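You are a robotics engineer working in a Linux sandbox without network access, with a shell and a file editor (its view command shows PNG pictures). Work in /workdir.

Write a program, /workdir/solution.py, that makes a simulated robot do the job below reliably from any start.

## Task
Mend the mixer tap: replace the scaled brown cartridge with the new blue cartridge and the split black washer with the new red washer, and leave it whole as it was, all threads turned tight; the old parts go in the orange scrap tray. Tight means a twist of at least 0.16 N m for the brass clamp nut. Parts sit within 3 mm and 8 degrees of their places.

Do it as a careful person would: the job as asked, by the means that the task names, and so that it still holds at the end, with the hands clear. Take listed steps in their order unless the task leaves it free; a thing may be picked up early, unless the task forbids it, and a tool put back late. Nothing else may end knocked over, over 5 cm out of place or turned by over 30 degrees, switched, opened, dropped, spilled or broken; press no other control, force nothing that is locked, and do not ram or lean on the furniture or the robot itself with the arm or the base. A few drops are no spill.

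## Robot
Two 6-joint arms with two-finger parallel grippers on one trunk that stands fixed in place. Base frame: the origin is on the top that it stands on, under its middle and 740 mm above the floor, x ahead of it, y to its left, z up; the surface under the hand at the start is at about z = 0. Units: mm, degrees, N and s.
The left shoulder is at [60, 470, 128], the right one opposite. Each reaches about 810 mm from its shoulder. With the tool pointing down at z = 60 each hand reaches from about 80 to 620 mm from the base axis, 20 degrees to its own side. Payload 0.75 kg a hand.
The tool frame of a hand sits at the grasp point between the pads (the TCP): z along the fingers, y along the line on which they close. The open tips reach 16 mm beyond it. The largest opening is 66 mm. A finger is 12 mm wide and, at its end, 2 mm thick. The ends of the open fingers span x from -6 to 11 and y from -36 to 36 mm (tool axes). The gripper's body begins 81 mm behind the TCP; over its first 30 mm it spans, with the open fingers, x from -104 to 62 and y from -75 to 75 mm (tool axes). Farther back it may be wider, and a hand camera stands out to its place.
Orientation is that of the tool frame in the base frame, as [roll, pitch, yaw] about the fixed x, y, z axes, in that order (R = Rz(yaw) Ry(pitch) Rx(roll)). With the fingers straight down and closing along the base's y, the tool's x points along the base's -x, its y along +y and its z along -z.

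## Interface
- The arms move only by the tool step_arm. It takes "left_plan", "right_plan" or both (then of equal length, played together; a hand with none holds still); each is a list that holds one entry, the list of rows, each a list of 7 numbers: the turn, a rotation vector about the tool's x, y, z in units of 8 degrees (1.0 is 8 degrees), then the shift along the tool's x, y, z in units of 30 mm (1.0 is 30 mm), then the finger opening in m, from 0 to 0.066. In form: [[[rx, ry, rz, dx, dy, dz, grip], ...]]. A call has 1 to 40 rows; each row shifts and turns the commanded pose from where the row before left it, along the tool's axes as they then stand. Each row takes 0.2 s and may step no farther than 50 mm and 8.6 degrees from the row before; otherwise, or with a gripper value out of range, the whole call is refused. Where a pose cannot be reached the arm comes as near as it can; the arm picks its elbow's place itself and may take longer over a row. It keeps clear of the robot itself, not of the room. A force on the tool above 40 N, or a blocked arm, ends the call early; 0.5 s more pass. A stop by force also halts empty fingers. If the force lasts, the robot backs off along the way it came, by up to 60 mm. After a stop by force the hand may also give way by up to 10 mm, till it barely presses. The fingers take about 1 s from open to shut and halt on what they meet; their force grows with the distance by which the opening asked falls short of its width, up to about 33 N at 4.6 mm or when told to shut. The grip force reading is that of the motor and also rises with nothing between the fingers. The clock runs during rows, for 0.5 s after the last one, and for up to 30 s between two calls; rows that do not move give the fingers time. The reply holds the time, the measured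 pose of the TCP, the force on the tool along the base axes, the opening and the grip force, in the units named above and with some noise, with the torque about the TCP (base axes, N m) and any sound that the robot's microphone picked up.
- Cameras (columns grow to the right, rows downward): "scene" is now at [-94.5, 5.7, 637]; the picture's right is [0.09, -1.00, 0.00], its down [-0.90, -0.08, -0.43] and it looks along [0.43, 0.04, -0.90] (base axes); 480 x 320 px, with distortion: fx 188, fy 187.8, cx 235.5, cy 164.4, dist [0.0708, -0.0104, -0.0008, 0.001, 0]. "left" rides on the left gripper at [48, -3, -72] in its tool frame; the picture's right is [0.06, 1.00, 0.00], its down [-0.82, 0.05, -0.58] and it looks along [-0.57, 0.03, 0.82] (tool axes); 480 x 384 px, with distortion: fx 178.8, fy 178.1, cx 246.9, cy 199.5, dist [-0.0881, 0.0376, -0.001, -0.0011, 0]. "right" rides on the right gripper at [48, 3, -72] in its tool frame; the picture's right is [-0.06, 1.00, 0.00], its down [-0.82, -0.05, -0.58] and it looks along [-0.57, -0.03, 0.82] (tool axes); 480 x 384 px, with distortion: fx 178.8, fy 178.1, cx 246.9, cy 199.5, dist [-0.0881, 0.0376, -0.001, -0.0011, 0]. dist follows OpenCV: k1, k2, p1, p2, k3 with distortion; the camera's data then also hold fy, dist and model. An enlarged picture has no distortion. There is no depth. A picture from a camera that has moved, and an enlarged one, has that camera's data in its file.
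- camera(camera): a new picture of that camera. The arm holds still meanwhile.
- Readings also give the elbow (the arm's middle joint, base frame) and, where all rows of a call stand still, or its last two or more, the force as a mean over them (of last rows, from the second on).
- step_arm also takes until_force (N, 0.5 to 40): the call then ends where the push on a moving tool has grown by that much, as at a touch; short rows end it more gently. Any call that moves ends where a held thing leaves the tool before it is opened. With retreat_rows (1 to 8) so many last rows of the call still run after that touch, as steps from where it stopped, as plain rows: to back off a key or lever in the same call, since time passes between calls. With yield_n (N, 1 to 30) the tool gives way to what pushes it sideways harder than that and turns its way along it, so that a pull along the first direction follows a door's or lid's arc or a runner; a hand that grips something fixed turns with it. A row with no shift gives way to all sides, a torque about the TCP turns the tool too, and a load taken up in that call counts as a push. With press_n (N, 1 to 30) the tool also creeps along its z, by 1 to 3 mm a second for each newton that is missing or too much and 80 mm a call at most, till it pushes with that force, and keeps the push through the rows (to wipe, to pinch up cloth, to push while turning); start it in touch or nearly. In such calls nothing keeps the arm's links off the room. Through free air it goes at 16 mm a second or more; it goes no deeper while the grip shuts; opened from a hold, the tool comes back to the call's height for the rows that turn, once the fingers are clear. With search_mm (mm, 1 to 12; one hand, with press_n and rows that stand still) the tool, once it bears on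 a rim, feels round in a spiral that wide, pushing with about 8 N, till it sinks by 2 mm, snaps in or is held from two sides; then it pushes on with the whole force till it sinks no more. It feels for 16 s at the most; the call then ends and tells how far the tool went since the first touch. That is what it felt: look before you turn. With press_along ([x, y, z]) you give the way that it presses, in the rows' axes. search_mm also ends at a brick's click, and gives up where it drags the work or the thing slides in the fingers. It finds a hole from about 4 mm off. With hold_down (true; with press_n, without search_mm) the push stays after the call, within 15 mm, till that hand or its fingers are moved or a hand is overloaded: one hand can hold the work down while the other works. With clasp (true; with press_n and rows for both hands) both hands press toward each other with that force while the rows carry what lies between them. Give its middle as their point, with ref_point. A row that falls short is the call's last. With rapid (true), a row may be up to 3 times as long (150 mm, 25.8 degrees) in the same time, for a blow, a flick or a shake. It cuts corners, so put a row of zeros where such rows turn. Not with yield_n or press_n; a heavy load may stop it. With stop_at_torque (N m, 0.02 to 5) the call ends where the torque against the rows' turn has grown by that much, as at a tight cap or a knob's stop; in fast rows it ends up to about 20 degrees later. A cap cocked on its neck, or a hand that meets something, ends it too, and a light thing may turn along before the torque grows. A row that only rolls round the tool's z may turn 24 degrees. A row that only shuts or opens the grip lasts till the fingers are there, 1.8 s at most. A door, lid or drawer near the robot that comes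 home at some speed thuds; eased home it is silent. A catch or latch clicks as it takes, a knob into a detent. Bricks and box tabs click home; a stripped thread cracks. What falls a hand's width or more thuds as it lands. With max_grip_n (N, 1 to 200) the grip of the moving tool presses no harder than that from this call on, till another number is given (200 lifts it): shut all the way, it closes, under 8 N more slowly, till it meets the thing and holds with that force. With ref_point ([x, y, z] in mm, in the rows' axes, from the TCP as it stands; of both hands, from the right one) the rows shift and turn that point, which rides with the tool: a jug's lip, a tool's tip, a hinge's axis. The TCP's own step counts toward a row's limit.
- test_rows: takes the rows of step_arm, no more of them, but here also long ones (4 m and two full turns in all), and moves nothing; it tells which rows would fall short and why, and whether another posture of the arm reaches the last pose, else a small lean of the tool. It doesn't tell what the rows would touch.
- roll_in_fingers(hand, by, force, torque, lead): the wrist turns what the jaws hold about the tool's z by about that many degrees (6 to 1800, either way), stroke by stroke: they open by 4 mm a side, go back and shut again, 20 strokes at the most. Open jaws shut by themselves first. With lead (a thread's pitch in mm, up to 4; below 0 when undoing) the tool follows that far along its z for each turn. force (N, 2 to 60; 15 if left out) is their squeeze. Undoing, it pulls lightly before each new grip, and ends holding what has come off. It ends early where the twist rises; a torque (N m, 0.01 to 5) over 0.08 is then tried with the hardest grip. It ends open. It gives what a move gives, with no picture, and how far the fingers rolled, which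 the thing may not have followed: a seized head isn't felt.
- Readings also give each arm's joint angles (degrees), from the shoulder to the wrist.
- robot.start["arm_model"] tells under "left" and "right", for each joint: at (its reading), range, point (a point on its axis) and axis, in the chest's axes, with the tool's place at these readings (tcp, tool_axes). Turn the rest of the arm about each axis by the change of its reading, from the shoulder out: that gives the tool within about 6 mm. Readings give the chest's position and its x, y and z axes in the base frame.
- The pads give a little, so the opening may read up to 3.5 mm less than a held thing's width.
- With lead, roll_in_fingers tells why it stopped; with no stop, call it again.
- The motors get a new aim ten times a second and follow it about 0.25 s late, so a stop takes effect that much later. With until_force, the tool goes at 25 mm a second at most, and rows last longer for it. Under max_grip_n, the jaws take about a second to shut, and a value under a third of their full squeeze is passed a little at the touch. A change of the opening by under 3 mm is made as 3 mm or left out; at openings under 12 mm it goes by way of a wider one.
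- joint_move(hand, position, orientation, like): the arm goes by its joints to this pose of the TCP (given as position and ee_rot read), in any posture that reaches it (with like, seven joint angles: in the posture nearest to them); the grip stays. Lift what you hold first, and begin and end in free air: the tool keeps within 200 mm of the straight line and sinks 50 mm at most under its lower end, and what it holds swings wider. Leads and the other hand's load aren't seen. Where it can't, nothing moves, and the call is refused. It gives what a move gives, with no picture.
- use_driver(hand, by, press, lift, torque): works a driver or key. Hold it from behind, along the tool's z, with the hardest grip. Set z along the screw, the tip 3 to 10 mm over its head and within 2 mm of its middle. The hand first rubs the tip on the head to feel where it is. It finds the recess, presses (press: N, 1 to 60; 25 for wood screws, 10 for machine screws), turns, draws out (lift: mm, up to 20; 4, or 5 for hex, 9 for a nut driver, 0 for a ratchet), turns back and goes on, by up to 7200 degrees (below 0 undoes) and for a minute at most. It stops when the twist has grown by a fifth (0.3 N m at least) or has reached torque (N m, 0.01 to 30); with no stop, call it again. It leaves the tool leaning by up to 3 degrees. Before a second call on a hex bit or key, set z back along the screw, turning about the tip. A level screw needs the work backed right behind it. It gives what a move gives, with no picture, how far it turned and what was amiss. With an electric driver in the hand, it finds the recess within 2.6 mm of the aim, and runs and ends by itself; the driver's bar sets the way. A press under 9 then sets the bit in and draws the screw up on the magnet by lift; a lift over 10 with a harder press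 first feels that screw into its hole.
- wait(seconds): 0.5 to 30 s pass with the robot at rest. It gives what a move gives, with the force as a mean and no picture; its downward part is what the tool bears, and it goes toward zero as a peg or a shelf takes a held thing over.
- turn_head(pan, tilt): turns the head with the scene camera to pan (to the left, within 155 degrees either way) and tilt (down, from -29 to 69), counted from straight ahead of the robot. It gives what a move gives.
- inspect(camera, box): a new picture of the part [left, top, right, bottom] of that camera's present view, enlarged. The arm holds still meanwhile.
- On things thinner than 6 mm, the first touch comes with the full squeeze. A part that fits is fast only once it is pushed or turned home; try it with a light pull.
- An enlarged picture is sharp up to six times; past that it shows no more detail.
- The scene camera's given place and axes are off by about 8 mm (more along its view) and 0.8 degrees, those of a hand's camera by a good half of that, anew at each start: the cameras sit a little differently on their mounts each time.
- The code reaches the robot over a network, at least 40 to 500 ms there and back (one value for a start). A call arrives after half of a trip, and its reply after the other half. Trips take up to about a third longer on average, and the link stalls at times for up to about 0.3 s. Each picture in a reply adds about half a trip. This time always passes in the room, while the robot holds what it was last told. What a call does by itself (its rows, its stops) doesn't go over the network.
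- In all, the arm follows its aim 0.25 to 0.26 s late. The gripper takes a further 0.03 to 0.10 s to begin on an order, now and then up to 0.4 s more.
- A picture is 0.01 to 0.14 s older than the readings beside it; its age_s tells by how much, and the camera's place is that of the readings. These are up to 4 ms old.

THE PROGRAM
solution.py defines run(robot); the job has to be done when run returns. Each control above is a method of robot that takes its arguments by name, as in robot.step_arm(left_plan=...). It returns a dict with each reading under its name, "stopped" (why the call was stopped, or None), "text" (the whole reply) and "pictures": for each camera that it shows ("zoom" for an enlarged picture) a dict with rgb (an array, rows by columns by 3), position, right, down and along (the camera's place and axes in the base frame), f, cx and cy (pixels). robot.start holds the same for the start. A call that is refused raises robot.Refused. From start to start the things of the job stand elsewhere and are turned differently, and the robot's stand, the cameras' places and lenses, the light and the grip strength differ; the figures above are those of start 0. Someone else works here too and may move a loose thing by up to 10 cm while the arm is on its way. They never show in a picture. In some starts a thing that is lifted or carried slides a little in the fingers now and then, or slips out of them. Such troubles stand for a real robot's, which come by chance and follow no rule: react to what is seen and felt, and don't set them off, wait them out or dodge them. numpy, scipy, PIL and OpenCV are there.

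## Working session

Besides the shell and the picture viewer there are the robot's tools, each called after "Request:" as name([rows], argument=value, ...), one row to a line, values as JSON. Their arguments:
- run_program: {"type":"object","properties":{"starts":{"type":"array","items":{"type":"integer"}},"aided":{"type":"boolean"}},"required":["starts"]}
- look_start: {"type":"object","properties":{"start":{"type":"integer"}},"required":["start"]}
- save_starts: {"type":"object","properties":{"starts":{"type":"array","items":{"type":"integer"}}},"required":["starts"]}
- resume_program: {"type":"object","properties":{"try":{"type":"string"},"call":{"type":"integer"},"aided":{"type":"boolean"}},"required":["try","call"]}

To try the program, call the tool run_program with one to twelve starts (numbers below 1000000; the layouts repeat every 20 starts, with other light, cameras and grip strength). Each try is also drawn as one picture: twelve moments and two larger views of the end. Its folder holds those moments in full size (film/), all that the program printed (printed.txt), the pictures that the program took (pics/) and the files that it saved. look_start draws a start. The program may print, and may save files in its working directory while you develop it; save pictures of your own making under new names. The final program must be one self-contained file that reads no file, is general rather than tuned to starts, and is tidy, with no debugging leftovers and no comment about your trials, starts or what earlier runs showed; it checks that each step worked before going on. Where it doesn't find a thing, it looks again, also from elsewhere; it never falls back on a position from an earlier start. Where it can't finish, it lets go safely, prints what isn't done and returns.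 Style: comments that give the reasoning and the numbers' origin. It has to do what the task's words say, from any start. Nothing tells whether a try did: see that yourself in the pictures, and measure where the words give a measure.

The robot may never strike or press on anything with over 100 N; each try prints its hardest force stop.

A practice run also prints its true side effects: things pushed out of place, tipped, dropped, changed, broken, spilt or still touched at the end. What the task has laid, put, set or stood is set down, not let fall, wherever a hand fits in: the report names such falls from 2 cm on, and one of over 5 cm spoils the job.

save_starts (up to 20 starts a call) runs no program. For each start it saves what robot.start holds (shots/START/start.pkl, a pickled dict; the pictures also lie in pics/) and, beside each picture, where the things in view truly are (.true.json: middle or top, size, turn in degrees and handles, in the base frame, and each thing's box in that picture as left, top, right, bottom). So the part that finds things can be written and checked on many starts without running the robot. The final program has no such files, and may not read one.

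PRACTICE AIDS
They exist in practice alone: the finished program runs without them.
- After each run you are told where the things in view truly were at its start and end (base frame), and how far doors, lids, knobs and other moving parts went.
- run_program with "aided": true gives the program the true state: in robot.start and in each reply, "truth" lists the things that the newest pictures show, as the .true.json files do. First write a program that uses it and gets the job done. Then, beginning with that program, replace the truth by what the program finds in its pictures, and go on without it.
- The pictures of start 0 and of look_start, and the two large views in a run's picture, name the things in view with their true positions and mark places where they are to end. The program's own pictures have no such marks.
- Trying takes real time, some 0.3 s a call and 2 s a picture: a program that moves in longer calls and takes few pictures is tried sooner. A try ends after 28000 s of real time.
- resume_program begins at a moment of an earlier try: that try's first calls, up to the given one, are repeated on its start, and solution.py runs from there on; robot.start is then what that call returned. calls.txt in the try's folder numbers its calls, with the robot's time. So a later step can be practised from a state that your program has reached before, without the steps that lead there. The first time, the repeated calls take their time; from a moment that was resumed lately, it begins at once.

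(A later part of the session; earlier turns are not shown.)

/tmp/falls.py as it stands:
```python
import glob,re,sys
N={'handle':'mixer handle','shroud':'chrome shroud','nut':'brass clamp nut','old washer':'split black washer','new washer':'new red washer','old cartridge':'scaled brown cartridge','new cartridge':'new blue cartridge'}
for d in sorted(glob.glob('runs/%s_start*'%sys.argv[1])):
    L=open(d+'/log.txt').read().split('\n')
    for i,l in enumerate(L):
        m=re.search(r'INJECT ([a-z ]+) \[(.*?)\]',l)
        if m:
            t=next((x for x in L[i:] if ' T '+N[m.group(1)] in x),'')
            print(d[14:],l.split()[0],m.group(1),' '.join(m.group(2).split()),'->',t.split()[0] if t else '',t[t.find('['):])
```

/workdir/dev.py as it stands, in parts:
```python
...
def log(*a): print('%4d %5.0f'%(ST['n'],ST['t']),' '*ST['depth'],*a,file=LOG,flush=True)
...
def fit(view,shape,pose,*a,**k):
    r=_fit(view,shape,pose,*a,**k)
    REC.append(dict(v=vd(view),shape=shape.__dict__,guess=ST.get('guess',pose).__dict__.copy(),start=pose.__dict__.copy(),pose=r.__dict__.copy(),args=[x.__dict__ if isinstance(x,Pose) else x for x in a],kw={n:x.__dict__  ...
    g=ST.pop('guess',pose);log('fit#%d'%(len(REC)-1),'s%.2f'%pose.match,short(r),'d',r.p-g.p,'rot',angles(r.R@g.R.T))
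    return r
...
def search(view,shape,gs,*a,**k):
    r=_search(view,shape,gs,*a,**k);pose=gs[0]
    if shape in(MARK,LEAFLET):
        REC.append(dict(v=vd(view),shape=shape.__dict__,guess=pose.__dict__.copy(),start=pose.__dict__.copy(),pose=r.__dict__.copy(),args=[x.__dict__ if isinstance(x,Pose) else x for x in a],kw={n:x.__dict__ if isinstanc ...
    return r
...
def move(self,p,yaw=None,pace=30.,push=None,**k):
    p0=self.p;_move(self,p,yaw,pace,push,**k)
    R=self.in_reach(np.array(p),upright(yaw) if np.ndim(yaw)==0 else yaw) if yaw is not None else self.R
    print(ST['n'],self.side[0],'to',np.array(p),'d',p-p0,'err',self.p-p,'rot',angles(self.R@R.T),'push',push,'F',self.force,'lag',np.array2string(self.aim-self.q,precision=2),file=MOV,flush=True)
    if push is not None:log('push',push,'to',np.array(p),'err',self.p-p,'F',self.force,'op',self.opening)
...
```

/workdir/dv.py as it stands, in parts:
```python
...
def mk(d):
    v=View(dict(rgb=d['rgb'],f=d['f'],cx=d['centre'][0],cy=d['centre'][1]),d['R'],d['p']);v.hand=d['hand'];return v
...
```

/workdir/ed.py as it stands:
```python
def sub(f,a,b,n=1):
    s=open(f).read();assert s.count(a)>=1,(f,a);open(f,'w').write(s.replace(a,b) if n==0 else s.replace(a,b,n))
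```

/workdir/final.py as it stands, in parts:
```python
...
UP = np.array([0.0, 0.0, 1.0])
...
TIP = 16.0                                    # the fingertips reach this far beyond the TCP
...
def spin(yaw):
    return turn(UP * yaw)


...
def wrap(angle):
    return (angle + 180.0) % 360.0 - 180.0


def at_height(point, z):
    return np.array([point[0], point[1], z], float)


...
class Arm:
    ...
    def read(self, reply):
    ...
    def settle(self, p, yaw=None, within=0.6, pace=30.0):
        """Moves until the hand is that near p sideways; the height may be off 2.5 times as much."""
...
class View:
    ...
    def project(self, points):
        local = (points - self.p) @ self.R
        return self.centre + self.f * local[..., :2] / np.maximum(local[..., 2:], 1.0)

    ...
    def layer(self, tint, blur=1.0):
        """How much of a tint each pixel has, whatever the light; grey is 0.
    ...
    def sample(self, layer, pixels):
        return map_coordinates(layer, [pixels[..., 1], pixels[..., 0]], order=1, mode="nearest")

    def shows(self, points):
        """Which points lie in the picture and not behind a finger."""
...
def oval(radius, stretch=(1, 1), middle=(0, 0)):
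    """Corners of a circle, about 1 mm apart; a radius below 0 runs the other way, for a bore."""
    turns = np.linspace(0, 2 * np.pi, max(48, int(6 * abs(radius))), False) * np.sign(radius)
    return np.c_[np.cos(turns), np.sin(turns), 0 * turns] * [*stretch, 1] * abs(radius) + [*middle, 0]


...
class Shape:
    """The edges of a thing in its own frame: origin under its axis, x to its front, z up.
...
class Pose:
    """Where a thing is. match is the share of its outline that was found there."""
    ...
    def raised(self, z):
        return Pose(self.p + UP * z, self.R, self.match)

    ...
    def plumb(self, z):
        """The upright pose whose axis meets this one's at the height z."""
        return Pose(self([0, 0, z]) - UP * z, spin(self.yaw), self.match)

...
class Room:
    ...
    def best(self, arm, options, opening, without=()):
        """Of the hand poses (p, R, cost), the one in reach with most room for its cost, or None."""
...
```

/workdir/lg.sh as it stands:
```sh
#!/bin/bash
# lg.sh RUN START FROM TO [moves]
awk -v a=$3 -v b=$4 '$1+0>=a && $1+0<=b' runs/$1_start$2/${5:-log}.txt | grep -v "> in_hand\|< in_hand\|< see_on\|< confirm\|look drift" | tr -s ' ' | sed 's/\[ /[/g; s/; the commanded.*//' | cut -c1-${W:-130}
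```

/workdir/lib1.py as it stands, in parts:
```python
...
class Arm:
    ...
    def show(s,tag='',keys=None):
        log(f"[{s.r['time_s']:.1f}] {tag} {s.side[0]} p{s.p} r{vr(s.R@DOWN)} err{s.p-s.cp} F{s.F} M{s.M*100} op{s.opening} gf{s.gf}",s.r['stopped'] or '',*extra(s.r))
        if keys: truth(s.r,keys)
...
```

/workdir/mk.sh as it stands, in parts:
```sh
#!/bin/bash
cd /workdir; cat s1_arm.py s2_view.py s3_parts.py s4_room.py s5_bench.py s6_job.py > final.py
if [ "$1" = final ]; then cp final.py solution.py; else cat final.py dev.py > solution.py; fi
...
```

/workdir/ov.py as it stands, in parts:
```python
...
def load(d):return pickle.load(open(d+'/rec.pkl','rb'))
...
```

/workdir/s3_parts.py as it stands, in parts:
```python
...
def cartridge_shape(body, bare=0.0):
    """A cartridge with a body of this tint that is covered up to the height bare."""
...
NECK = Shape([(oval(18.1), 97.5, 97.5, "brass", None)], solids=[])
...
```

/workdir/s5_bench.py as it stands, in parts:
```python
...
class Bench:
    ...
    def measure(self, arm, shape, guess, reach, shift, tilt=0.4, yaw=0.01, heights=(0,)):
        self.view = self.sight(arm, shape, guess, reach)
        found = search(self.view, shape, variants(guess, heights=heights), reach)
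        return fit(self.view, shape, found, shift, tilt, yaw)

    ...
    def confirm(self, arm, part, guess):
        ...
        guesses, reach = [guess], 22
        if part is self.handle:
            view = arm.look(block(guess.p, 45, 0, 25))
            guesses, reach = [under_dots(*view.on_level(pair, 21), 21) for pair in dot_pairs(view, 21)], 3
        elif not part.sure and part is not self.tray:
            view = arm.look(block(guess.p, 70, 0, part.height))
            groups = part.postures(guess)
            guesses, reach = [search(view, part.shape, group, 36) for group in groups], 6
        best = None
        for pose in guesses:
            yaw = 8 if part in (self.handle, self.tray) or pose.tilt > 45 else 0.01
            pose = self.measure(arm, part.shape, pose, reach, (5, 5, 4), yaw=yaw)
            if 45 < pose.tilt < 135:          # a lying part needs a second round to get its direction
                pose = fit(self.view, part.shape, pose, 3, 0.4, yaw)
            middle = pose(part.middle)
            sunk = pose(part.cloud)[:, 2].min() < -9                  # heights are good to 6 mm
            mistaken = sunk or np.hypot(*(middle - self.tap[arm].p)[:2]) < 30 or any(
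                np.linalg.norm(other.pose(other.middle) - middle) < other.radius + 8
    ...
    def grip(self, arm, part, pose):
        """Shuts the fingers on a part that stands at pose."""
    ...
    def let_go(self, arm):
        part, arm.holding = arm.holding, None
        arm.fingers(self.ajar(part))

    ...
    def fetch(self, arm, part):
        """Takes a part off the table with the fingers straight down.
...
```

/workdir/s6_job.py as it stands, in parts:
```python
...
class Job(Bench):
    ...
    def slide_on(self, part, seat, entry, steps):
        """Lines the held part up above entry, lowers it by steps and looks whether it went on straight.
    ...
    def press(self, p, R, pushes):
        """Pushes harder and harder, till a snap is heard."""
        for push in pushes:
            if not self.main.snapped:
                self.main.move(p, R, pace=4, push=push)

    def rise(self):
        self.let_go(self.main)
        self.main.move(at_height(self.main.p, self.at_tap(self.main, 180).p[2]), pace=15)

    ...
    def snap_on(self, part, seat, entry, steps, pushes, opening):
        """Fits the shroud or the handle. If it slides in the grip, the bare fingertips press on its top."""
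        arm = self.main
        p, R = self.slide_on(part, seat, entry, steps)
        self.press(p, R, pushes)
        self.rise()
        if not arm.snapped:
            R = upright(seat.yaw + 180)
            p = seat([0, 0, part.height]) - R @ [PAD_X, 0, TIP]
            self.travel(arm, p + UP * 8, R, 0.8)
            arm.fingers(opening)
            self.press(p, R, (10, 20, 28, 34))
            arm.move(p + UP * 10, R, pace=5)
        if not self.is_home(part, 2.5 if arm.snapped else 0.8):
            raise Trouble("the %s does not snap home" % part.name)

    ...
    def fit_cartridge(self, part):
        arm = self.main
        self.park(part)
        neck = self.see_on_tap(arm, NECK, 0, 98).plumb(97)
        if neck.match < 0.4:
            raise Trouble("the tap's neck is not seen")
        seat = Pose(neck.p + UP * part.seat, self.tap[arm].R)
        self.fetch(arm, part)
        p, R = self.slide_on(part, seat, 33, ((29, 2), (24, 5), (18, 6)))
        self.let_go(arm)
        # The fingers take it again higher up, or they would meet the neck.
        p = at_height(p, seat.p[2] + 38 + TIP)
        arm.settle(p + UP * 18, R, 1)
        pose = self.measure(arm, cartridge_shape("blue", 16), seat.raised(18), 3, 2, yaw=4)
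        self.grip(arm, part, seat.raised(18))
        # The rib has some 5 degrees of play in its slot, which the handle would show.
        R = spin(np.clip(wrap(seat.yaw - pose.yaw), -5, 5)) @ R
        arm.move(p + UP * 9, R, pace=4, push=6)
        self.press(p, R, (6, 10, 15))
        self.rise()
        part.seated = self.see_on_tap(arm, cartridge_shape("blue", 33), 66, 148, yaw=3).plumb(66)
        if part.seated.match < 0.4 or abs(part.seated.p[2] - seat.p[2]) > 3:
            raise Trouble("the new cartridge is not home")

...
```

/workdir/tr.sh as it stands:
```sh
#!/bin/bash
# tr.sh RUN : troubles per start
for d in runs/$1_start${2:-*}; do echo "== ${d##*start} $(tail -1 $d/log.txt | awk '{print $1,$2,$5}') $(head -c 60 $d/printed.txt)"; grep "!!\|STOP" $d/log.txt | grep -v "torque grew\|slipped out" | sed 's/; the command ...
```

Request:
run_program(starts=[80,81,83,84,85,88,89,91,93,95,96,98], aided=true)

```text
start 80: the program ran to its end; ended at 915 s after 577 calls; force stops 0; side effects: none; picture: runs/043_start80/film.png
truly, at the start (base frame, mm): new blue cartridge middle [202.0, -143.0, 41.0], turned 46.0 degrees; new red washer middle [108.0, -177.0, 4.0], turned 168.0 degrees; chrome shroud middle [230.0, 0.0, 108.0], turned -90.0 degrees; mixer handle middle [199.0, 0.0, 145.0], turned -90.0 degrees; scrap tray top [151.0, 247.0, 4.0], turned -124.0 degrees; leaflet middle [530.0, -131.0, 133.0], turned -79.0 degrees; orange scrap tray middle [151.0, 247.0, 13.0], turned -124.0 degrees
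truly, at the end (base frame, mm): new blue cartridge middle [228.0, 0.0, 107.0], turned -90.0 degrees; chrome shroud middle [230.0, 0.0, 108.0], turned -90.0 degrees; mixer handle middle [200.0, 0.0, 145.0], turned -91.0 degrees; scaled brown cartridge middle [126.0, 216.0, 45.0], turned -84.0 degrees; split black washer middle [165.0, 264.0, 8.0], turned -139.0 degrees; scrap tray top [149.0, 243.0, 4.0], turned -124.0 degrees; orange scrap tray middle [149.0, 243.0, 13.0], turned -124.0 degrees; leaflet middle [530.0, -131.0, 133.0], turned -79.0 degrees
The tap is mended, and the old parts are in the tray.

start 81: the program ran to its end; ended at 957 s after 582 calls; force stops 0; side effects: mixer washer old was dropped, not set down; picture: runs/043_start81/film.png
truly, at the start (base frame, mm): new blue cartridge middle [91.0, -143.0, 41.0], turned 93.0 degrees; new red washer middle [246.0, -264.0, 4.0], turned 54.0 degrees; chrome shroud middle [330.0, -100.0, 108.0], turned -90.0 degrees; mixer handle middle [299.0, -100.0, 145.0], turned -90.0 degrees; scrap tray top [215.0, 119.0, 4.0], turned -61.0 degrees; leaflet middle [545.0, -69.0, 133.0], turned -99.0 degrees; orange scrap tray middle [215.0, 119.0, 13.0], turned -61.0 degrees
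truly, at the end (base frame, mm): chrome shroud middle [330.0, -100.0, 108.0], turned -91.0 degrees; mixer handle middle [299.0, -100.0, 145.0], turned -90.0 degrees; scaled brown cartridge middle [227.0, 91.0, 45.0], turned -105.0 degrees; split black washer middle [199.0, 145.0, 8.0], turned -93.0 degrees; scrap tray top [215.0, 118.0, 4.0], turned -61.0 degrees; orange scrap tray middle [215.0, 118.0, 13.0], turned -61.0 degrees
The tap is mended, and the old parts are in the tray.

start 83: the program ran to its end; ended at 796 s after 609 calls; force stops 0; side effects: none; picture: runs/043_start83/film.png
truly, at the start (base frame, mm): new blue cartridge middle [299.0, -272.0, 41.0], turned -156.0 degrees; new red washer middle [184.0, -147.0, 4.0], turned 82.0 degrees; chrome shroud middle [330.0, -50.0, 108.0], turned -90.0 degrees; mixer handle middle [299.0, -50.0, 145.0], turned -90.0 degrees; scrap tray top [185.0, 193.0, 4.0], turned -94.0 degrees; orange scrap tray middle [185.0, 193.0, 13.0], turned -94.0 degrees; leaflet middle [622.0, -69.0, 133.0], turned -78.0 degrees
truly, at the end (base frame, mm): new blue cartridge middle [328.0, -50.0, 107.0], turned -90.0 degrees; new red washer middle [330.0, -51.0, 120.0], turned 83.0 degrees; chrome shroud middle [330.0, -50.0, 108.0], turned -90.0 degrees; mixer handle middle [299.0, -50.0, 145.0], turned -90.0 degrees; scaled brown cartridge middle [181.0, 164.0, 45.0], turned -43.0 degrees; split black washer middle [187.0, 224.0, 8.0], turned -135.0 degrees; scrap tray top [185.0, 193.0, 4.0], turned -94.0 degrees; orange scrap tray middle [185.0, 193.0, 13.0], turned -94.0 degrees
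The tap is mended, and the old parts are in the tray.

start 84: the program ran to its end; ended at 811 s after 669 calls; force stops 0; side effects: none; picture: runs/043_start84/film.png
truly, at the start (base frame, mm): new blue cartridge middle [245.0, -234.0, 41.0], turned 122.0 degrees; new red washer middle [323.0, -104.0, 4.0], turned -51.0 degrees; chrome shroud middle [330.0, 50.0, 108.0], turned -90.0 degrees; mixer handle middle [300.0, 50.0, 145.0], turned -90.0 degrees; scrap tray top [180.0, 213.0, 4.0], turned -63.0 degrees; orange scrap tray middle [180.0, 213.0, 13.0], turned -63.0 degrees; leaflet middle [577.0, 112.0, 133.0], turned -110.0 degrees
truly, at the end (base frame, mm): new blue cartridge middle [328.0, 50.0, 107.0], turned -91.0 degrees; new red washer middle [329.0, 50.0, 120.0], turned -1.0 degrees; chrome shroud middle [330.0, 50.0, 108.0], turned -90.0 degrees; mixer handle middle [300.0, 49.0, 145.0], turned -89.0 degrees; scaled brown cartridge middle [193.0, 187.0, 45.0], turned -123.0 degrees; split black washer middle [168.0, 239.0, 8.0], turned -150.0 degrees; scrap tray top [181.0, 211.0, 4.0], turned -63.0 degrees; orange scrap tray middle [181.0, 211.0, 13.0], turned -63.0 degrees
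The tap is mended, and the old parts are in the tray.

start 85: the program ran to its end; ended at 813 s after 545 calls; force stops 0; side effects: none; picture: runs/043_start85/film.png
truly, at the start (base frame, mm): new blue cartridge middle [101.0, -144.0, 41.0], turned 82.0 degrees; new red washer middle [373.0, -112.0, 4.0], turned -155.0 degrees; chrome shroud middle [330.0, 0.0, 108.0], turned -90.0 degrees; mixer handle middle [299.0, 0.0, 145.0], turned -90.0 degrees; scrap tray top [176.0, 138.0, 4.0], turned -69.0 degrees; orange scrap tray middle [176.0, 138.0, 13.0], turned -69.0 degrees; leaflet middle [529.0, 85.0, 133.0], turned -89.0 degrees
truly, at the end (base frame, mm): new blue cartridge middle [328.0, 0.0, 107.0], turned -92.0 degrees; new red washer middle [330.0, 0.0, 120.0], turned -72.0 degrees; chrome shroud middle [330.0, 0.0, 108.0], turned -91.0 degrees; mixer handle middle [300.0, 1.0, 145.0], turned -92.0 degrees; scaled brown cartridge middle [185.0, 108.0, 45.0], turned -121.0 degrees; split black washer middle [166.0, 165.0, 8.0], turned -166.0 degrees; scrap tray top [176.0, 138.0, 4.0], turned -69.0 degrees; orange scrap tray middle [176.0, 138.0, 13.0], turned -69.0 degrees
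The tap is mended, and the old parts are in the tray.

start 88: the program ran to its end; ended at 776 s after 603 calls; force stops 0; side effects: none; picture: runs/043_start88/film.png
truly, at the start (base frame, mm): new blue cartridge middle [416.0, -177.0, 41.0], turned 123.0 degrees; new red washer middle [278.0, -239.0, 4.0], turned -155.0 degrees; chrome shroud middle [330.0, -100.0, 108.0], turned -90.0 degrees; mixer handle middle [299.0, -100.0, 145.0], turned -90.0 degrees; scrap tray top [287.0, 160.0, 4.0], turned -74.0 degrees; orange scrap tray middle [287.0, 160.0, 13.0], turned -74.0 degrees; leaflet middle [670.0, -227.0, 133.0], turned -92.0 degrees
truly, at the end (base frame, mm): new red washer middle [330.0, -101.0, 120.0], turned 43.0 degrees; chrome shroud middle [330.0, -100.0, 108.0], turned -90.0 degrees; mixer handle middle [299.0, -101.0, 145.0], turned -89.0 degrees; scaled brown cartridge middle [295.0, 135.0, 45.0], turned -133.0 degrees; split black washer middle [279.0, 191.0, 8.0], turned -149.0 degrees; scrap tray top [287.0, 160.0, 4.0], turned -74.0 degrees; orange scrap tray middle [287.0, 160.0, 13.0], turned -74.0 degrees
The tap is mended, and the old parts are in the tray.

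start 89: the program ran to its end; ended at 759 s after 624 calls; force stops 0; side effects: none; picture: runs/043_start89/film.png
truly, at the start (base frame, mm): new blue cartridge middle [157.0, -159.0, 41.0], turned -97.0 degrees; new red washer middle [301.0, -284.0, 4.0], turned -8.0 degrees; chrome shroud middle [330.0, -50.0, 108.0], turned -90.0 degrees; mixer handle middle [299.0, -50.0, 145.0], turned -90.0 degrees; scrap tray top [260.0, 108.0, 4.0], turned -127.0 degrees; orange scrap tray middle [260.0, 108.0, 13.0], turned -127.0 degrees; leaflet middle [561.0, -25.0, 133.0], turned -75.0 degrees
truly, at the end (base frame, mm): new blue cartridge middle [329.0, -50.0, 107.0], turned -90.0 degrees; new red washer middle [329.0, -50.0, 120.0], turned 109.0 degrees; chrome shroud middle [330.0, -50.0, 108.0], turned -91.0 degrees; mixer handle middle [299.0, -50.0, 145.0], turned -90.0 degrees; scaled brown cartridge middle [239.0, 88.0, 45.0], turned -72.0 degrees; split black washer middle [278.0, 135.0, 8.0], turned 16.0 degrees; scrap tray top [260.0, 108.0, 4.0], turned -127.0 degrees; orange scrap tray middle [260.0, 108.0, 13.0], turned -127.0 degrees
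The tap is mended, and the old parts are in the tray.

start 91: the program ran to its end; ended at 470 s after 332 calls; force stops 3, the hardest at 57 N; side effects: mixer washer old is still touched; picture: runs/043_start91/film.png
truly, at the start (base frame, mm): new blue cartridge middle [377.0, -132.0, 41.0], turned 72.0 degrees; new red washer middle [252.0, -215.0, 4.0], turned 10.0 degrees; chrome shroud middle [280.0, -50.0, 108.0], turned -90.0 degrees; mixer handle middle [249.0, -50.0, 145.0], turned -90.0 degrees; scrap tray top [386.0, 223.0, 4.0], turned -89.0 degrees; orange scrap tray middle [386.0, 223.0, 13.0], turned -89.0 degrees; leaflet middle [568.0, 68.0, 133.0], turned -86.0 degrees
truly, at the end (base frame, mm): new blue cartridge middle [377.0, -132.0, 41.0], turned 72.0 degrees; new red washer middle [252.0, -215.0, 4.0], turned 10.0 degrees; brass clamp nut middle [155.0, -251.0, 19.0], turned 168.0 degrees; chrome shroud middle [368.0, -244.0, 22.0], turned -90.0 degrees; mixer handle middle [104.0, -142.0, 11.0], turned -90.0 degrees; scaled brown cartridge middle [279.0, -49.0, 107.0], turned -89.0 degrees; split black washer middle [180.0, -330.0, 236.0], turned -94.0 degrees; scrap tray top [386.0, 223.0, 4.0], turned -89.0 degrees; orange scrap tray middle [386.0, 223.0, 13.0], turned -89.0 degrees
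Could not scrap the old cartridge, because the right arm was stopped on its way.
Not done: scrap the old cartridge, fit the new cartridge, fit the new washer, fit the nut, fit the shroud, fit the handle.

start 93: the program ran to its end; ended at 827 s after 564 calls; force stops 0; side effects: none; picture: runs/043_start93/film.png
truly, at the start (base frame, mm): new blue cartridge middle [150.0, -126.0, 41.0], turned -114.0 degrees; new red washer middle [180.0, -229.0, 4.0], turned 1.0 degrees; chrome shroud middle [280.0, -50.0, 108.0], turned -90.0 degrees; mixer handle middle [249.0, -50.0, 145.0], turned -90.0 degrees; scrap tray top [327.0, 245.0, 4.0], turned -94.0 degrees; orange scrap tray middle [327.0, 245.0, 13.0], turned -94.0 degrees; leaflet middle [554.0, -162.0, 133.0], turned -104.0 degrees
truly, at the end (base frame, mm): new blue cartridge middle [278.0, -50.0, 107.0], turned -90.0 degrees; new red washer middle [279.0, -51.0, 120.0], turned -135.0 degrees; chrome shroud middle [280.0, -50.0, 108.0], turned -90.0 degrees; mixer handle middle [250.0, -51.0, 145.0], turned -88.0 degrees; scaled brown cartridge middle [333.0, 214.0, 45.0], turned -45.0 degrees; split black washer middle [335.0, 274.0, 8.0], turned 64.0 degrees; scrap tray top [337.0, 245.0, 4.0], turned -95.0 degrees; orange scrap tray middle [337.0, 245.0, 13.0], turned -95.0 degrees; leaflet middle [554.0, -162.0, 133.0], turned -104.0 degrees
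The tap is mended, and the old parts are in the tray.

start 95: the program ran to its end; ended at 748 s after 637 calls; force stops 0; side effects: none; picture: runs/043_start95/film.png
truly, at the start (base frame, mm): new blue cartridge middle [162.0, -269.0, 41.0], turned -73.0 degrees; new red washer middle [319.0, -309.0, 4.0], turned 0.0 degrees; chrome shroud middle [330.0, -50.0, 108.0], turned -90.0 degrees; mixer handle middle [299.0, -50.0, 145.0], turned -90.0 degrees; scrap tray top [286.0, 219.0, 4.0], turned -112.0 degrees; orange scrap tray middle [286.0, 219.0, 13.0], turned -112.0 degrees; leaflet middle [578.0, -180.0, 133.0], turned -80.0 degrees
truly, at the end (base frame, mm): new blue cartridge middle [328.0, -50.0, 107.0], turned -90.0 degrees; new red washer middle [329.0, -51.0, 120.0], turned 28.0 degrees; chrome shroud middle [330.0, -50.0, 108.0], turned -90.0 degrees; mixer handle middle [300.0, -50.0, 145.0], turned -91.0 degrees; scaled brown cartridge middle [275.0, 191.0, 45.0], turned -58.0 degrees; split black washer middle [298.0, 252.0, 8.0], turned -75.0 degrees; scrap tray top [286.0, 219.0, 4.0], turned -112.0 degrees; orange scrap tray middle [286.0, 219.0, 13.0], turned -112.0 degrees; leaflet middle [578.0, -180.0, 133.0], turned -80.0 degrees
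The tap is mended, and the old parts are in the tray.

start 96: the program ran to its end; ended at 796 s after 556 calls; force stops 0; side effects: none; picture: runs/043_start96/film.png
truly, at the start (base frame, mm): new blue cartridge middle [181.0, -334.0, 41.0], turned -21.0 degrees; new red washer middle [279.0, -288.0, 4.0], turned -41.0 degrees; chrome shroud middle [330.0, -100.0, 108.0], turned -90.0 degrees; mixer handle middle [299.0, -100.0, 145.0], turned -90.0 degrees; scrap tray top [178.0, 145.0, 4.0], turned -89.0 degrees; leaflet middle [555.0, -196.0, 133.0], turned -102.0 degrees
truly, at the end (base frame, mm): chrome shroud middle [330.0, -100.0, 108.0], turned -90.0 degrees; mixer handle middle [299.0, -100.0, 145.0], turned -91.0 degrees; scaled brown cartridge middle [180.0, 117.0, 45.0], turned 153.0 degrees; split black washer middle [179.0, 174.0, 8.0], turned 60.0 degrees; scrap tray top [178.0, 145.0, 4.0], turned -89.0 degrees; orange scrap tray middle [178.0, 145.0, 13.0], turned -89.0 degrees; leaflet middle [555.0, -196.0, 133.0], turned -102.0 degrees
The tap is mended, and the old parts are in the tray.

start 98: the program ran to its end; ended at 734 s after 609 calls; force stops 0; side effects: mixer washer old was dropped, not set down; picture: runs/043_start98/film.png
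truly, at the start (base frame, mm): new blue cartridge middle [320.0, -150.0, 41.0], turned 13.0 degrees; new red washer middle [440.0, 58.0, 4.0], turned -19.0 degrees; chrome shroud middle [330.0, 0.0, 108.0], turned -90.0 degrees; mixer handle middle [299.0, 0.0, 145.0], turned -90.0 degrees; scrap tray top [212.0, 212.0, 4.0], turned -98.0 degrees; orange scrap tray middle [212.0, 212.0, 13.0], turned -98.0 degrees; leaflet middle [636.0, 20.0, 133.0], turned -84.0 degrees
truly, at the end (base frame, mm): new blue cartridge middle [329.0, 0.0, 107.0], turned -95.0 degrees; new red washer middle [330.0, -1.0, 120.0], turned 110.0 degrees; chrome shroud middle [330.0, 0.0, 108.0], turned -90.0 degrees; mixer handle middle [300.0, 3.0, 145.0], turned -95.0 degrees; scaled brown cartridge middle [203.0, 182.0, 45.0], turned -47.0 degrees; split black washer middle [214.0, 244.0, 8.0], turned 135.0 degrees; scrap tray top [211.0, 213.0, 4.0], turned -98.0 degrees; orange scrap tray middle [211.0, 213.0, 13.0], turned -98.0 degrees
The tap is mended, and the old parts are in the tray.
```

```bash
cd /workdir; ./tr.sh 043 | grep -v "^== " | cut -c1-100 | tr '\n' ';' | cut -c1-2400; echo; python3 /tmp/falls.py 043 | tr -s ' ' | cut -c1-100; ./lg.sh 043 91 150 200 | grep -v "lined\|!! [pstf]\|> take\|< take\|> free\|> park\|> locate" | cut -c1-120 | head -44
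```

```text
163 !! INJECT old washer [230.3 3.3 204.0] scrap:old washer/locate:tray/confirm:tray;304 !! INJECT new washer [233.3 -3.0 151.7] fit_washer:new washer/slide_on:new washer;186 !! INJECT old washer [169.8 -50.1 33.4] scrap:old washer/fetch:old washer/pick:old washer;217 !! INJECT old washer [208.1 138.5 206.5] scrap:old washer/put:;169 !! INJECT old washer [330.0 -45.4 159.1] scrap:old washer/take_off:old washer/pull:;393 !! INJECT new washer [334.1 52.7 164.0] fit_washer:new washer/slide_on:new washer;193 !! INJECT old washer [282.7 184.2 44.6] scrap:old washer/put:;369 !! INJECT new washer [281.2 -244.4 179.1] fit_washer:new washer/slide_on:new washer;176 !! INJECT old washer [166.5 4.3 44.7] scrap:old washer/fetch:old washer/pick:old washer;364 !! INJECT new washer [331.4 -51.7 172.3] fit_washer:new washer/slide_on:new washer;170 !! INJECT old washer [165.2 61.5 28.1] scrap:old washer/stand_by:/put:;233 !! see_seated the old cartridge is not seen on the tap;245 STOP the force on the tool passed its limit at 40 N;245 !! take_off the right arm was stopped on its way;301 !! locate the old cartridge is not in sight;316 STOP the force on the tool passed its limit at 56 N;316 !! take_off the right arm was stopped on its way;329 STOP the force on the tool passed its limit at 57 N;329 !! take_off the right arm was stopped on its way;168 !! INJECT old washer [164.1 83.4 97.2] scrap:old washer/stand_by:/put:;331 !! pick the new washer has gone from under the hand;158 !! INJECT old washer [326.7 -43.7 143.8] scrap:old washer/take_off:old washer/pull:;179 !! INJECT old washer [329.3 -43.2 143.8] scrap:old washer/take_off:old washer/pull:;157 !! INJECT old washer [197.6 -10.8 40.5] scrap:old washer/stand_by:/put:;328 !! INJECT new washer [280.2 -289.5 48.3] fit_washer:new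 washer/fetch:new washer/pick:new washer;179 !! INJECT old washer [213.0 242.4 67.7] scrap:old washer/put:;372 !! INJECT new washer [333.6 -0.8 206.9] fit_washer:new washer/slide_on:new washer;

80 163 old washer 230.3 3.3 204.0 -> 169 [229.0, 3.0, 131.0] y -97.0 t 30 [118.0, 144.0]
80 304 new washer 233.3 -3.0 151.7 -> 310 [229.0, -2.0, 129.0] y 165.0 t 23 [119.0, 140.0]
81 186 old washer 169.8 -50.1 33.4 -> 211 [159.0, -57.0, 4.0] y -75.0 t 0 [0.0, 8.0]
81 217 old washer 208.1 138.5 206.5 -> 224 [203.0, 118.0, 8.0] y -37.0 t 0 [4.0, 12.0]
83 169 old washer 330.0 -45.4 159.1 -> 175 [330.0, -50.0, 120.0] y -90.0 t 1 [116.0, 124.0]
84 393 new washer 334.1 52.7 164.0 -> 399 [329.0, 48.0, 130.0] y -45.0 t 24 [118.0, 142.0]
88 193 old washer 282.7 184.2 44.6 -> 199 [278.0, 190.0, 8.0] y -150.0 t 0 [4.0, 12.0]
88 369 new washer 281.2 -244.4 179.1 -> 375 [258.0, -203.0, 4.0] y -108.0 t 180 [0.0, 8.0]
89 176 old washer 166.5 4.3 44.7 -> 184 [161.0, 1.0, 4.0] y -120.0 t 0 [0.0, 8.0]
89 364 new washer 331.4 -51.7 172.3 -> 370 [328.0, -50.0, 131.0] y -26.0 t 27 [118.0, 144.0]
91 170 old washer 165.2 61.5 28.1 -> 176 [153.0, 69.0, 188.0] y -90.0 t 6 [182.0, 194.0]
93 168 old washer 164.1 83.4 97.2 -> 174 [141.0, 106.0, 4.0] y 157.0 t 180 [0.0, 8.0]
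95 158 old washer 326.7 -43.7 143.8 -> 177 [330.0, -49.0, 120.0] y -90.0 t 0 [116.0, 124.0]
95 179 old washer 329.3 -43.2 143.8 -> 185 [330.0, -48.0, 120.0] y -90.0 t 1 [116.0, 125.0]
96 157 old washer 197.6 -10.8 40.5 -> 164 [229.0, -53.0, 4.0] y -119.0 t 0 [0.0, 8.0]
96 328 new washer 280.2 -289.5 48.3 -> 346 [277.0, -290.0, 4.0] y -40.0 t 0 [0.0, 8.0]
98 179 old washer 213.0 242.4 67.7 -> 185 [213.0, 242.0, 8.0] y 165.0 t 0 [4.0, 12.0]
98 372 new washer 333.6 -0.8 206.9 -> 379 [233.0, -97.0, 4.0] y -119.0 t 0 [0.0, 8.0]
 150 204 push 0 to [162.9 -260.0 25.7] err [0.4 2.3 3.4] F [-4.0 -3.5 23.2] op 43.9
 153 208 > scrap old washer
 153 208 > see_seated r old washer
 153 208 > see_on_tap r 66 148
 159 215 fit#17 s0.77 P[284.1 -57.7 69.0] y179 t0.4 m0.91 d [0.3 0.0 -0.3] rot [0.4 0.0 -1.7]
 159 215 < see_seated P[284.1 -58.2 119.0] y179 t0.0 m0.91
 162 220 shut r 30.7 at [288.2 -58.8 135.3] yaw 0
 163 220 T split black washer [280.0, -51.0, 120.0] y -91.0 t 1 [116.0, 124.0]
 163 220 fit#18 s0.91 P[283.6 -58.7 119.7] y0 t0.2 m0.56 d [-0.5 0.0 0.8] rot [-0.1 0.2 0.0]
 163 220 > pull r 156
 164 223 push 0 to [288.2 -59.0 173.7] err [-1.3 -0.8 -4.3] F [1.7 3.2 -6.5] op 30.7
 164 223 > stand_by r (r l)
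 164 223 > put r P[160.0 60.0 0.0] y-180 t0.0 m0.00
 165 223 T scaled brown cartridge [278.0, -51.0, 108.0] y -90.0 t 2 [66.0, 149.0]
 165 223 T split black washer [278.0, -52.0, 154.0] y -91.0 t 0 [150.0, 159.0]
 165 223 fit#19 s0.56 P[281.9 -59.8 154.7] y0 t2.3 m0.85 d [-0.3 -0.1 1.0] rot [0.2 1.8 -0.0]
 168 226 T split black washer [152.0, 71.0, 188.0] y -90.0 t 7 [182.0, 195.0]
 168 226 fit#20 s0.85 P[157.8 62.3 189.7] y1 t5.4 m0.86 d [0.1 0.4 -1.4] rot [-0.2 0.4 0.0]
 170 230 !! INJECT old washer [165.2 61.5 28.1] scrap:old washer/stand_by:/put:
 173 244 > scrap old washer
 174 250 > confirm r old washer P[163.5 58.8 0.0] y0 t0.0 m0.00
 176 252 T split black washer [153.0, 69.0, 188.0] y -90.0 t 6 [182.0, 194.0]
 177 252 T split black washer [154.0, 70.0, 188.0] y -90.0 t 6 [182.0, 194.0]
 177 252 fit#21 s0.08 P[173.3 34.3 0.0] y0 t0.0 m0.00 d [0.0 3.3 0.0] rot [0.0 0.0 0.0]
 178 252 T split black washer [153.0, 70.0, 188.0] y -90.0 t 6 [182.0, 194.0]
 178 252 fit#22 s0.11 P[173.3 83.4 16.0] y0 t90.0 m0.00 d [0.8 -4.5 0.0] rot [0.0 0.0 0.0]
 178 252 fit#23 s0.00 P[173.3 83.4 16.0] y0 t90.0 m0.00 d [0.0 0.0 0.0] rot [0.0 0.0 0.0]
 180 254 T split black washer [100.0, 70.0, 187.0] y -89.0 t 4 [182.0, 193.0]
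 184 263 T split black washer [213.0, 71.0, 184.0] y 90.0 t 10 [177.0, 192.0]
 187 269 T brass clamp nut [155.0, -251.0, 19.0] y 168.0 t 0 [0.0, 39.0]
 187 269 T split black washer [179.0, -334.0, 245.0] y -90.0 t 3 [240.0, 250.0]
 194 269 > confirm l old washer P[335.6 211.9 0.0] y-180 t0.0 m-196.58
 197 272 fit#24 s0.10 P[330.2 195.3 0.1] y-180 t0.0 m0.14 d [-0.5 -5.1 0.1] rot [-0.0 0.0 -0.0]
 198 272 fit#25 s0.31 P[324.6 199.1 16.3] y3 t90.0 m0.26 d [-0.5 -3.1 0.3] rot [-0.0 0.0 2.8]
 198 272 fit#26 s0.26 P[324.8 199.3 16.7] y5 t90.0 m0.28 d [0.2 0.2 0.3] rot [0.0 -0.0 2.0]
 198 272 > confirm r old washer P[153.3 -252.8 0.0] y-180 t0.0 m-339.06
```

```bash
cd /workdir && ./lg.sh 043 91 198 232 | grep "m0.[4-9]\|< locate" | cut -c1-110 | tail -4; cat > /tmp/yaw.py <<'E'
import sys,glob,re
for g in sys.argv[1:]:
  for d in sorted(glob.glob('runs/%s_start*'%g)):
    o=[];y=None;on=False
    for l in open(d+'/log.txt'):
        m=re.search(r' T new blue cartridge \[(.*?)\] y (\S+)',l)
        if m:y=m.group(2)[:-2]
        m=re.search(r'> (fit_washer|fit_nut|fit_shroud|fit_handle) ',l)
        if m:o.append('%s'%y)
        m=re.search(r' T mixer handle \[(.*?)\] y (\S+)',l)
        if m:h=m.group(2)[:-2]
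    print(d[5:].replace('_start','/'),*o,y,'h',h,end=' | ')
  print()
E
python3 /tmp/yaw.py 042 043; grep -n "T new blue\|T mixer h" runs/043_start98/log.txt | tail -12 | tr -s ' ' | cut -c1-100
```

```text
 225 294 fit#43 s0.47 P[356.6 156.7 15.6] y-89 t89.9 m0.47 d [-0.9 1.1 -0.4] rot [-0.1 -0.0 0.9]
 225 294 fit#44 s0.47 P[356.7 156.7 15.3] y-89 t89.8 m0.47 d [0.1 -0.0 -0.3] rot [-0.1 -0.0 0.1]
 227 296 fit#45 s0.65 P[359.2 157.3 14.8] y-89 t90.0 m0.61 d [2.6 0.6 -0.4] rot [0.2 0.0 0.0]
 227 296 < locate l
042/60 -90 -90 -90 -90 -90 h -90 | 042/62 -91 -91 -91 -91 -91 h -91 | 042/63 -89 -88 -88 -88 -88 h -88 | 042/64 -90 -90 -90 -90 -90 h -90 | 042/66 -90 -90 -90 -90 -90 h -90 | 042/67 -90 -90 -90 -90 -90 h -90 | 042/69 -90 -89 -89 -89 -89 -89 h -90 | 042/70 -91 -91 -91 -91 -91 h -91 | 042/71 -89 -89 -89 -89 -89 h -90 | 042/74 -91 -91 -92 -92 -92 h -93 | 042/76 -90 -90 -90 -90 -90 h -90 | 042/79 -89 -89 -89 -89 -89 h -90 | 
043/80 -91 -91 -90 -90 -90 -90 h -91 | 043/81 -90 -90 -90 -90 -90 h -90 | 043/83 -90 -90 -90 -90 -90 h -90 | 043/84 -91 -91 -91 -91 -91 -91 h -89 | 043/85 -90 -90 -91 -91 -92 h -92 | 043/88 -89 -89 -89 -89 -89 -89 h -89 | 043/89 -90 -90 -90 -90 -90 -90 h -90 | 043/91 72 h -90 | 043/93 -89 -89 -89 -89 -89 -90 h -88 | 043/95 -90 -90 -90 -90 -90 h -91 | 043/96 -90 -90 -90 -90 -90 -90 h -91 | 043/98 -90 -90 -90 -95 -95 -95 h -95 | 
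54: 68 79 T mixer handle [188.0, -192.0, 11.0] y -90.0 t 0 [0.0, 21.0]
281: 283 359 T new blue cartridge [322.0, -150.0, 41.0] y 13.0 t 0 [0.0, 82.0]
286: 285 361 T new blue cartridge [321.0, -151.0, 72.0] y 13.0 t 1 [31.0, 113.0]
290: 290 368 T new blue cartridge [328.0, 1.0, 149.0] y -90.0 t 0 [108.0, 190.0]
298: 297 375 T new blue cartridge [328.0, 0.0, 130.0] y -90.0 t 1 [89.0, 172.0]
309: 314 394 T new blue cartridge [328.0, 0.0, 110.0] y -90.0 t 1 [68.0, 151.0]
431: 429 523 T new blue cartridge [328.0, -1.0, 109.0] y -90.0 t 1 [68.0, 151.0]
496: 503 625 T new blue cartridge [329.0, 0.0, 107.0] y -95.0 t 0 [66.0, 148.0]
574: 564 685 T mixer handle [186.0, -194.0, 40.0] y -90.0 t 0 [29.0, 51.0]
578: 569 691 T mixer handle [300.0, 2.0, 165.0] y -95.0 t 0 [154.0, 176.0]
586: 597 717 T mixer handle [299.0, 2.0, 147.0] y -95.0 t 1 [136.0, 157.0]
598: 606 728 T mixer handle [300.0, 3.0, 145.0] y -95.0 t 0 [135.0, 156.0]
```

```bash
cd /workdir && ./lg.sh 043 98 298 315 | grep -v "lined" | cut -c1-120; for d in runs/04[23]_start*; do awk '/> fit_cartridge/{f=1} /> fit_washer/{f=0} f&&/push (10|15) /{p=p" "$4":"$(NF-8)} f&&/HEARD/{p=p" "$5} f&&/T new blue/{z=$9} END{printf "%s z%s%s; ", FILENAME, z, p}' $d/log.txt | sed 's#runs/##; s#_start#/#; s#/log.txt##'; done
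```

```text
 301 378 fit#51 s0.64 P[329.2 0.2 90.1] y-180 t0.4 m0.78 d [-0.6 -0.6 2.1] rot [-0.0 0.4 0.5]
 302 380 shut r 28.5 at [334.7 2.1 138.7] yaw 14
 303 382 push 6 to [333.8 1.9 132.9] err [0.9 -0.3 1.8] F [10.7 16.6 10.1] op 28.5
 304 384 push 6 to [333.8 1.9 123.9] err [0.8 -0.0 -4.2] F [7.6 12.1 10.6] op 28.5
 305 385 push 10 to [333.8 1.9 123.9] err [0.7 -0.3 -5.7] F [-1.6 -6.5 4.8] op 28.5
 306 386 push 15 to [333.8 1.9 123.9] err [0.7 -0.2 -5.9] F [4.0 6.2 4.2] op 28.5
 308 389 > see_on_tap r 66 148
 314 394 T new blue cartridge [328.0, 0.0, 110.0] y -90.0 t 1 [68.0, 151.0]
 314 394 fit#52 s0.70 P[329.1 -0.7 69.8] y178 t1.1 m0.86 d [-0.8 -1.0 1.8] rot [-1.1 -0.1 -1.7]
 314 394 > fit_washer new washer
 314 394 > park new washer
 314 394 > take_off r new washer
 314 394 < take_off False
 314 394 > fetch r new washer
 314 394 > locate l new washer
 314 394 > confirm l new washer P[439.7 57.9 0.0] y180 t0.0 m566.31
042/60 z107.0] 10:-0.3 15:0.3; 042/62 z107.0] 10:[-0.8 15:[-0.7; 042/63 z107.0] 10:-0.9 15:-0.8; 042/64 z107.0] 10:-0.5 15:1.3; 042/66 z107.0] 10:[1.0 15:0.5; 042/67 z107.0] 10:0.8 15:0.5; 042/69 z107.0] 10:0.4 15:0.4; 042/70 z107.0] 10:[-0.6 15:0.2; 042/71 z107.0] 10:-0.4 15:-0.6; 042/74 z108.0] 10:0.0 15:0.0; 042/76 z107.0] 10:-0.2 15:-0.5; 042/79 z107.0] 10:0.3 15:0.0; 043/80 z108.0] 10:-0.5 15:-0.6; 043/81 z107.0] 10:0.2 15:-0.4; 043/83 z107.0] 10:0.2 15:-0.3; 043/84 z107.0] 10:0.1 15:[0.7; 043/85 z107.0] 10:0.3 15:0.3; 043/88 z107.0] 10:-0.7 15:-1.1; 043/89 z107.0] 10:0.5 15:0.3; 043/91 z; 043/93 z108.0] 10:0.5 15:1.2; 043/95 z107.0] 10:1.3 15:1.5; 043/96 z107.0] 10:0.2 15:-0.2; 043/98 z110.0] 10:0.7 15:0.7; 
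```

```bash
cd /workdir && cat > /tmp/neck.py <<'E'
import sys;sys.path.insert(0,'/workdir')
from dv import *
rows=[]
for g in ('037','042','043'):
  for f in sorted(glob.glob('runs/%s_start*/rec.pkl'%g)):
    R=pickle.load(open(f,'rb'))
    a=[r for r in R if r['path']=='fit_cartridge:new cartridge/see_on_tap:']
    if len(a)<2:continue
    n,c=a[0],a[-1];G=Pose(n['guess']['p'],n['guess']['R'])
    v=mk(n['v']);alt=fit(v,NECK,search(v,NECK,[G],4),(2,2,.5),.4).plumb(97)
    N=Pose(n['pose']['p'],n['pose']['R']).plumb(97);C=Pose(c['pose']['p'],c['pose']['R']).plumb(66)
    m=[r for r in R if r['path']=='fit_cartridge:new cartridge'][-1]
    t=[x for k,x in m['truth'].items() if 'blue' in k][0]
    rows.append([*(N.p-G.p),*(alt.p-G.p),*(C.p-G.p-[0,0,66]),m['pose']['p'][2]-G.p[2]-66,t['foot_top_z'][0]-66])
rows=np.array(rows);print(rows.mean(0));print(rows.std(0));print((rows[:,:3]-rows[:,6:9]).std(0),(rows[:,3:6]-rows[:,6:9]).std(0),(rows[:,:3]-rows[:,6:9]).mean(0),(rows[:,3:6]-rows[:,6:9]).mean(0));print(rows[:,[2,8,9,10]].round(0).astype(int).T)
E
python3 /tmp/neck.py
```

```text
[-0.23  0.16  0.87 -0.02  0.15  0.35 -0.29  0.02 -0.30 17.27 18.03]
[0.24 0.23 0.31 0.25 0.23 0.12 0.53 0.57 0.52 1.79 2.01]
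[0.57 0.58 0.43] [0.59 0.57 0.47] [0.05 0.14 1.16] [0.26 0.13 0.65]
[[ 1  1  1  1  1  1  1  1  1  1  1  1  1  0  1  1  1  1  1  1  1  0  1  1  1  1  1  1  1  1  0  1  1  1  2]
 [-1  0 -1  0  0  0  0  0 -1 -1 -1  0 -1  0  0 -1 -1  0  0 -1 -1  0  0  0  0  0  0  0 -1  0 -1  0  0  0  2]
 [15 20 15 16 18 18 19 15 16 16 13 17 19 17 18 18 18 17 18 18 16 16 15 15 21 18 16 19 19 18 19 17 18 16 22]
 [15 20 15 17 19 18 19 16 17 18 14 17 20 19 19 19 19 18 19 19 17 16 15 16 22 18 15 20 20 19 20 17 19 17 23]]
```

```bash
cd /workdir && python3 - <<'E'
from ed import sub
B,J='s5_bench.py','s6_job.py'
s=open(J).read()
a=s.index("        seat = Pose(neck.p + UP * part.seat, self.tap[arm].R)");b=s.index("        self.rise()\n        part.seated = self.see_on_tap")
s=s[:a]+'''        seat = Pose(at_height(neck.p, self.tap[arm].p[2] + part.seat), self.tap[arm].R)
        self.fetch(arm, part)
        p, R = self.slide_on(part, seat, 34, ((30, 2), (25, 5), (19, 6)))
        self.let_go(arm)
        # The fingers take it again 38 mm above its foot, or they would meet the neck.
        p = at_height(p, seat.p[2] + 38 + TIP)
        arm.settle(p + UP * 19, R, 1)
        pose = self.measure(arm, cartridge_shape("blue", 16), seat.raised(19), 3, 2, yaw=4, heights=(-3, 0, 3))
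        to_go = pose.p[2] - seat.p[2]
        arm.settle(p + UP * to_go, R, 1)
        self.grip(arm, part, seat.raised(to_go))
        # The rib has some 5 degrees of play in its slot, which the handle would show.
        p, R = at_height(p, arm.p[2] - to_go), spin(np.clip(wrap(seat.yaw - pose.yaw), -5, 5)) @ R
        arm.move(p + UP * 9, R, pace=4, push=6)
        self.press(p, R, (6, 12, 18))
'''+s[b:]
open(J,'w').write(s)
sub(B,"""        best = None
        for pose in guesses:""","""        best = Pose(guess.p, match=0.7 if part.height < 10 else part.enough)    # washers show clearly
        found = False
        for pose in guesses:""")
E
sed -n '/    def confirm/,/    def front_of/p' s5_bench.py
```

```text
    def confirm(self, arm, part, guess):
        """The part's pose if the hand camera finds it near the guess, else None."""
        self.overlook(arm, guess, wrap(guess.yaw + 180) if part is self.handle else 0.0)
        guesses, reach = [guess], 22
        if part is self.handle:
            view = arm.look(block(guess.p, 45, 0, 25))
            guesses, reach = [under_dots(*view.on_level(pair, 21), 21) for pair in dot_pairs(view, 21)], 3
        elif not part.sure and part is not self.tray:
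            view = arm.look(block(guess.p, 70, 0, part.height))
            groups = part.postures(guess)
            guesses, reach = [search(view, part.shape, group, 36) for group in groups], 6
        best = Pose(guess.p, match=0.7 if part.height < 10 else part.enough)    # washers show clearly
        found = False
        for pose in guesses:
            yaw = 8 if part in (self.handle, self.tray) or pose.tilt > 45 else 0.01
            pose = self.measure(arm, part.shape, pose, reach, (5, 5, 4), yaw=yaw)
            if 45 < pose.tilt < 135:          # a lying part needs a second round to get its direction
                pose = fit(self.view, part.shape, pose, 3, 0.4, yaw)
            middle = pose(part.middle)
            sunk = pose(part.cloud)[:, 2].min() < -9                  # heights are good to 6 mm
            mistaken = sunk or np.hypot(*(middle - self.tap[arm].p)[:2]) < 30 or any(
                np.linalg.norm(other.pose(other.middle) - middle) < other.radius + 8
                for other in self.room.things if other is not part and other.pose and other.sure and other.height > 30)
            if pose.match > (best.match if best else part.enough) and not mistaken:
                best = pose
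        if best and best.tilt > 45:           # the flanks of the tap can pass for it, but from one place only
            self.overlook(arm, Pose(best(part.middle)), arm.yaw, 40)
            best = self.measure(arm, part.shape, best, 7, 3, yaw=3)
            return best if best.match > part.enough - 0.1 else None
        if best is None:
            return None
        best = best.plumb(part.height / 2)
        return self.front_of_cartridge(squared_up(self.view, best)) if part is self.cartridge else best

    def front_of_cartridge(self, pose):
```

```bash
cd /workdir && python3 - <<'E'
from ed import sub
B='s5_bench.py'
sub(B,"""        best = Pose(guess.p, match=0.7 if part.height < 10 else part.enough)    # washers show clearly
        found = False
""","""        best, least = None, 0.6 if part.height < 10 else part.enough  # a washer shows clearly
""")
sub(B,"if pose.match > (best.match if best else part.enough) and","if pose.match > (best.match if best else least) and")
sub(B,"return best if best.match > part.enough - 0.1 else None","return best if best.match > least - 0.1 else None")
E
cat > /tmp/hole.py <<'E'
import sys;sys.path.insert(0,'/workdir')
from dv import *
import re,collections
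D=collections.defaultdict(list)
N={'shroud':'shroud','nut':'nut','old cartridge':'brown','new cartridge':'blue'}
for f in sorted(glob.glob('runs/03[679]_start*/rec.pkl')+glob.glob('runs/04*_start*/rec.pkl')):
    for k,r in enumerate(pickle.load(open(f,'rb'))):
        m=re.search(r'(?:confirm|pick):(nut|shroud|old cartridge|new cartridge)$',r['path'])
        if not m or r['pose']['match']<0.38 or len(r['shape']['walls'])<3:continue
        p=m.group(1);P=Pose(r['pose']['p'],r['pose']['R']);t=[v for n,v in r['truth'].items() if N[p] in n]
        h={'nut':39,'shroud':44.5}.get(p,82)
        if not t or np.linalg.norm(P([0,0,h/2])-t[0]['centre'])>(16 if h<50 else 45):continue
        t=t[0];tag='%s#%d'%(f[5:-8].replace('_start','/'),k)
        if h<50 and P.tilt<20:
            v=mk(r['v']);S=Shape([(oval(10.2),h,h,'any','any')]);D[p,round(t['tilt']/90)].append((round(float(search(v,S,[P],1.5).match),2),tag))
        if h>50 and 60<P.tilt<120 and 70<t['tilt']<110:
            v=mk(r['v']);az=np.degrees(np.arctan2(P.R[1,2],P.R[0,2]));L=v.layer('brass')
            pts=[P([[0,0,z] for z in zs]) for zs in((70,74,78),(-20,-24,-28))]
            if not v.shows(np.concatenate(pts)).all():D[p,'unseen'].append((0,tag));continue
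            a,b=[v.sample(L,v.project(x)).mean() for x in pts]
            D[p,bool(np.linalg.norm(P([0,0,41])-t['centre'])<16)].append((round(float(a-b),2),tag))
for k,v in D.items():v.sort();print(k,len(v),v[:3],v[len(v)//2][0],v[-2:])
E
python3 /tmp/hole.py
```

```text
('nut', 0) 146 [(1.0, '036/0#52'), (1.0, '036/0#53'), (1.0, '036/10#50')] 1.0 [(1.0, '043/98#79'), (1.0, '043/98#80')]
('shroud', 0) 139 [(0.94, '039/24#94'), (0.95, '036/24#74'), (0.95, '037/13#71')] 1.0 [(1.0, '043/96#85'), (1.0, '043/98#86')]
('old cartridge', 'unseen') 16 [(0, '039/20#28'), (0, '039/20#29'), (0, '040/25#34')] 0 [(0, '040/38#94'), (0, '040/38#95')]
('old cartridge', True) 10 [(0.23, '040/25#62'), (0.42, '040/34#66'), (0.42, '040/34#67')] 0.46 [(0.48, '040/25#47'), (0.49, '040/25#55')]
('shroud', 2) 1 [(0.29, '039/22#83')] 0.29 [(0.29, '039/22#83')]
('shroud', 1) 1 [(0.36, '039/22#97')] 0.36 [(0.36, '039/22#97')]
('new cartridge', 'unseen') 139 [(0, '039/27#104'), (0, '039/27#105'), (0, '039/27#107')] 0 [(0, '041/56#96'), (0, '041/56#97')]
('new cartridge', True) 8 [(0.46, '039/28#75'), (0.46, '039/28#76'), (0.47, '039/28#61')] 0.47 [(0.47, '039/28#82'), (0.47, '039/28#83')]
('new cartridge', False) 4 [(-0.34, '040/28#73'), (-0.34, '040/28#74'), (-0.33, '041/56#163')] -0.33 [(-0.33, '041/56#163'), (-0.3, '041/56#98')]
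('nut', 2) 6 [(0.28, '041/44#21'), (0.31, '041/44#84'), (0.32, '041/44#90')] 0.33 [(0.35, '041/44#131'), (0.35, '041/44#89')]
```

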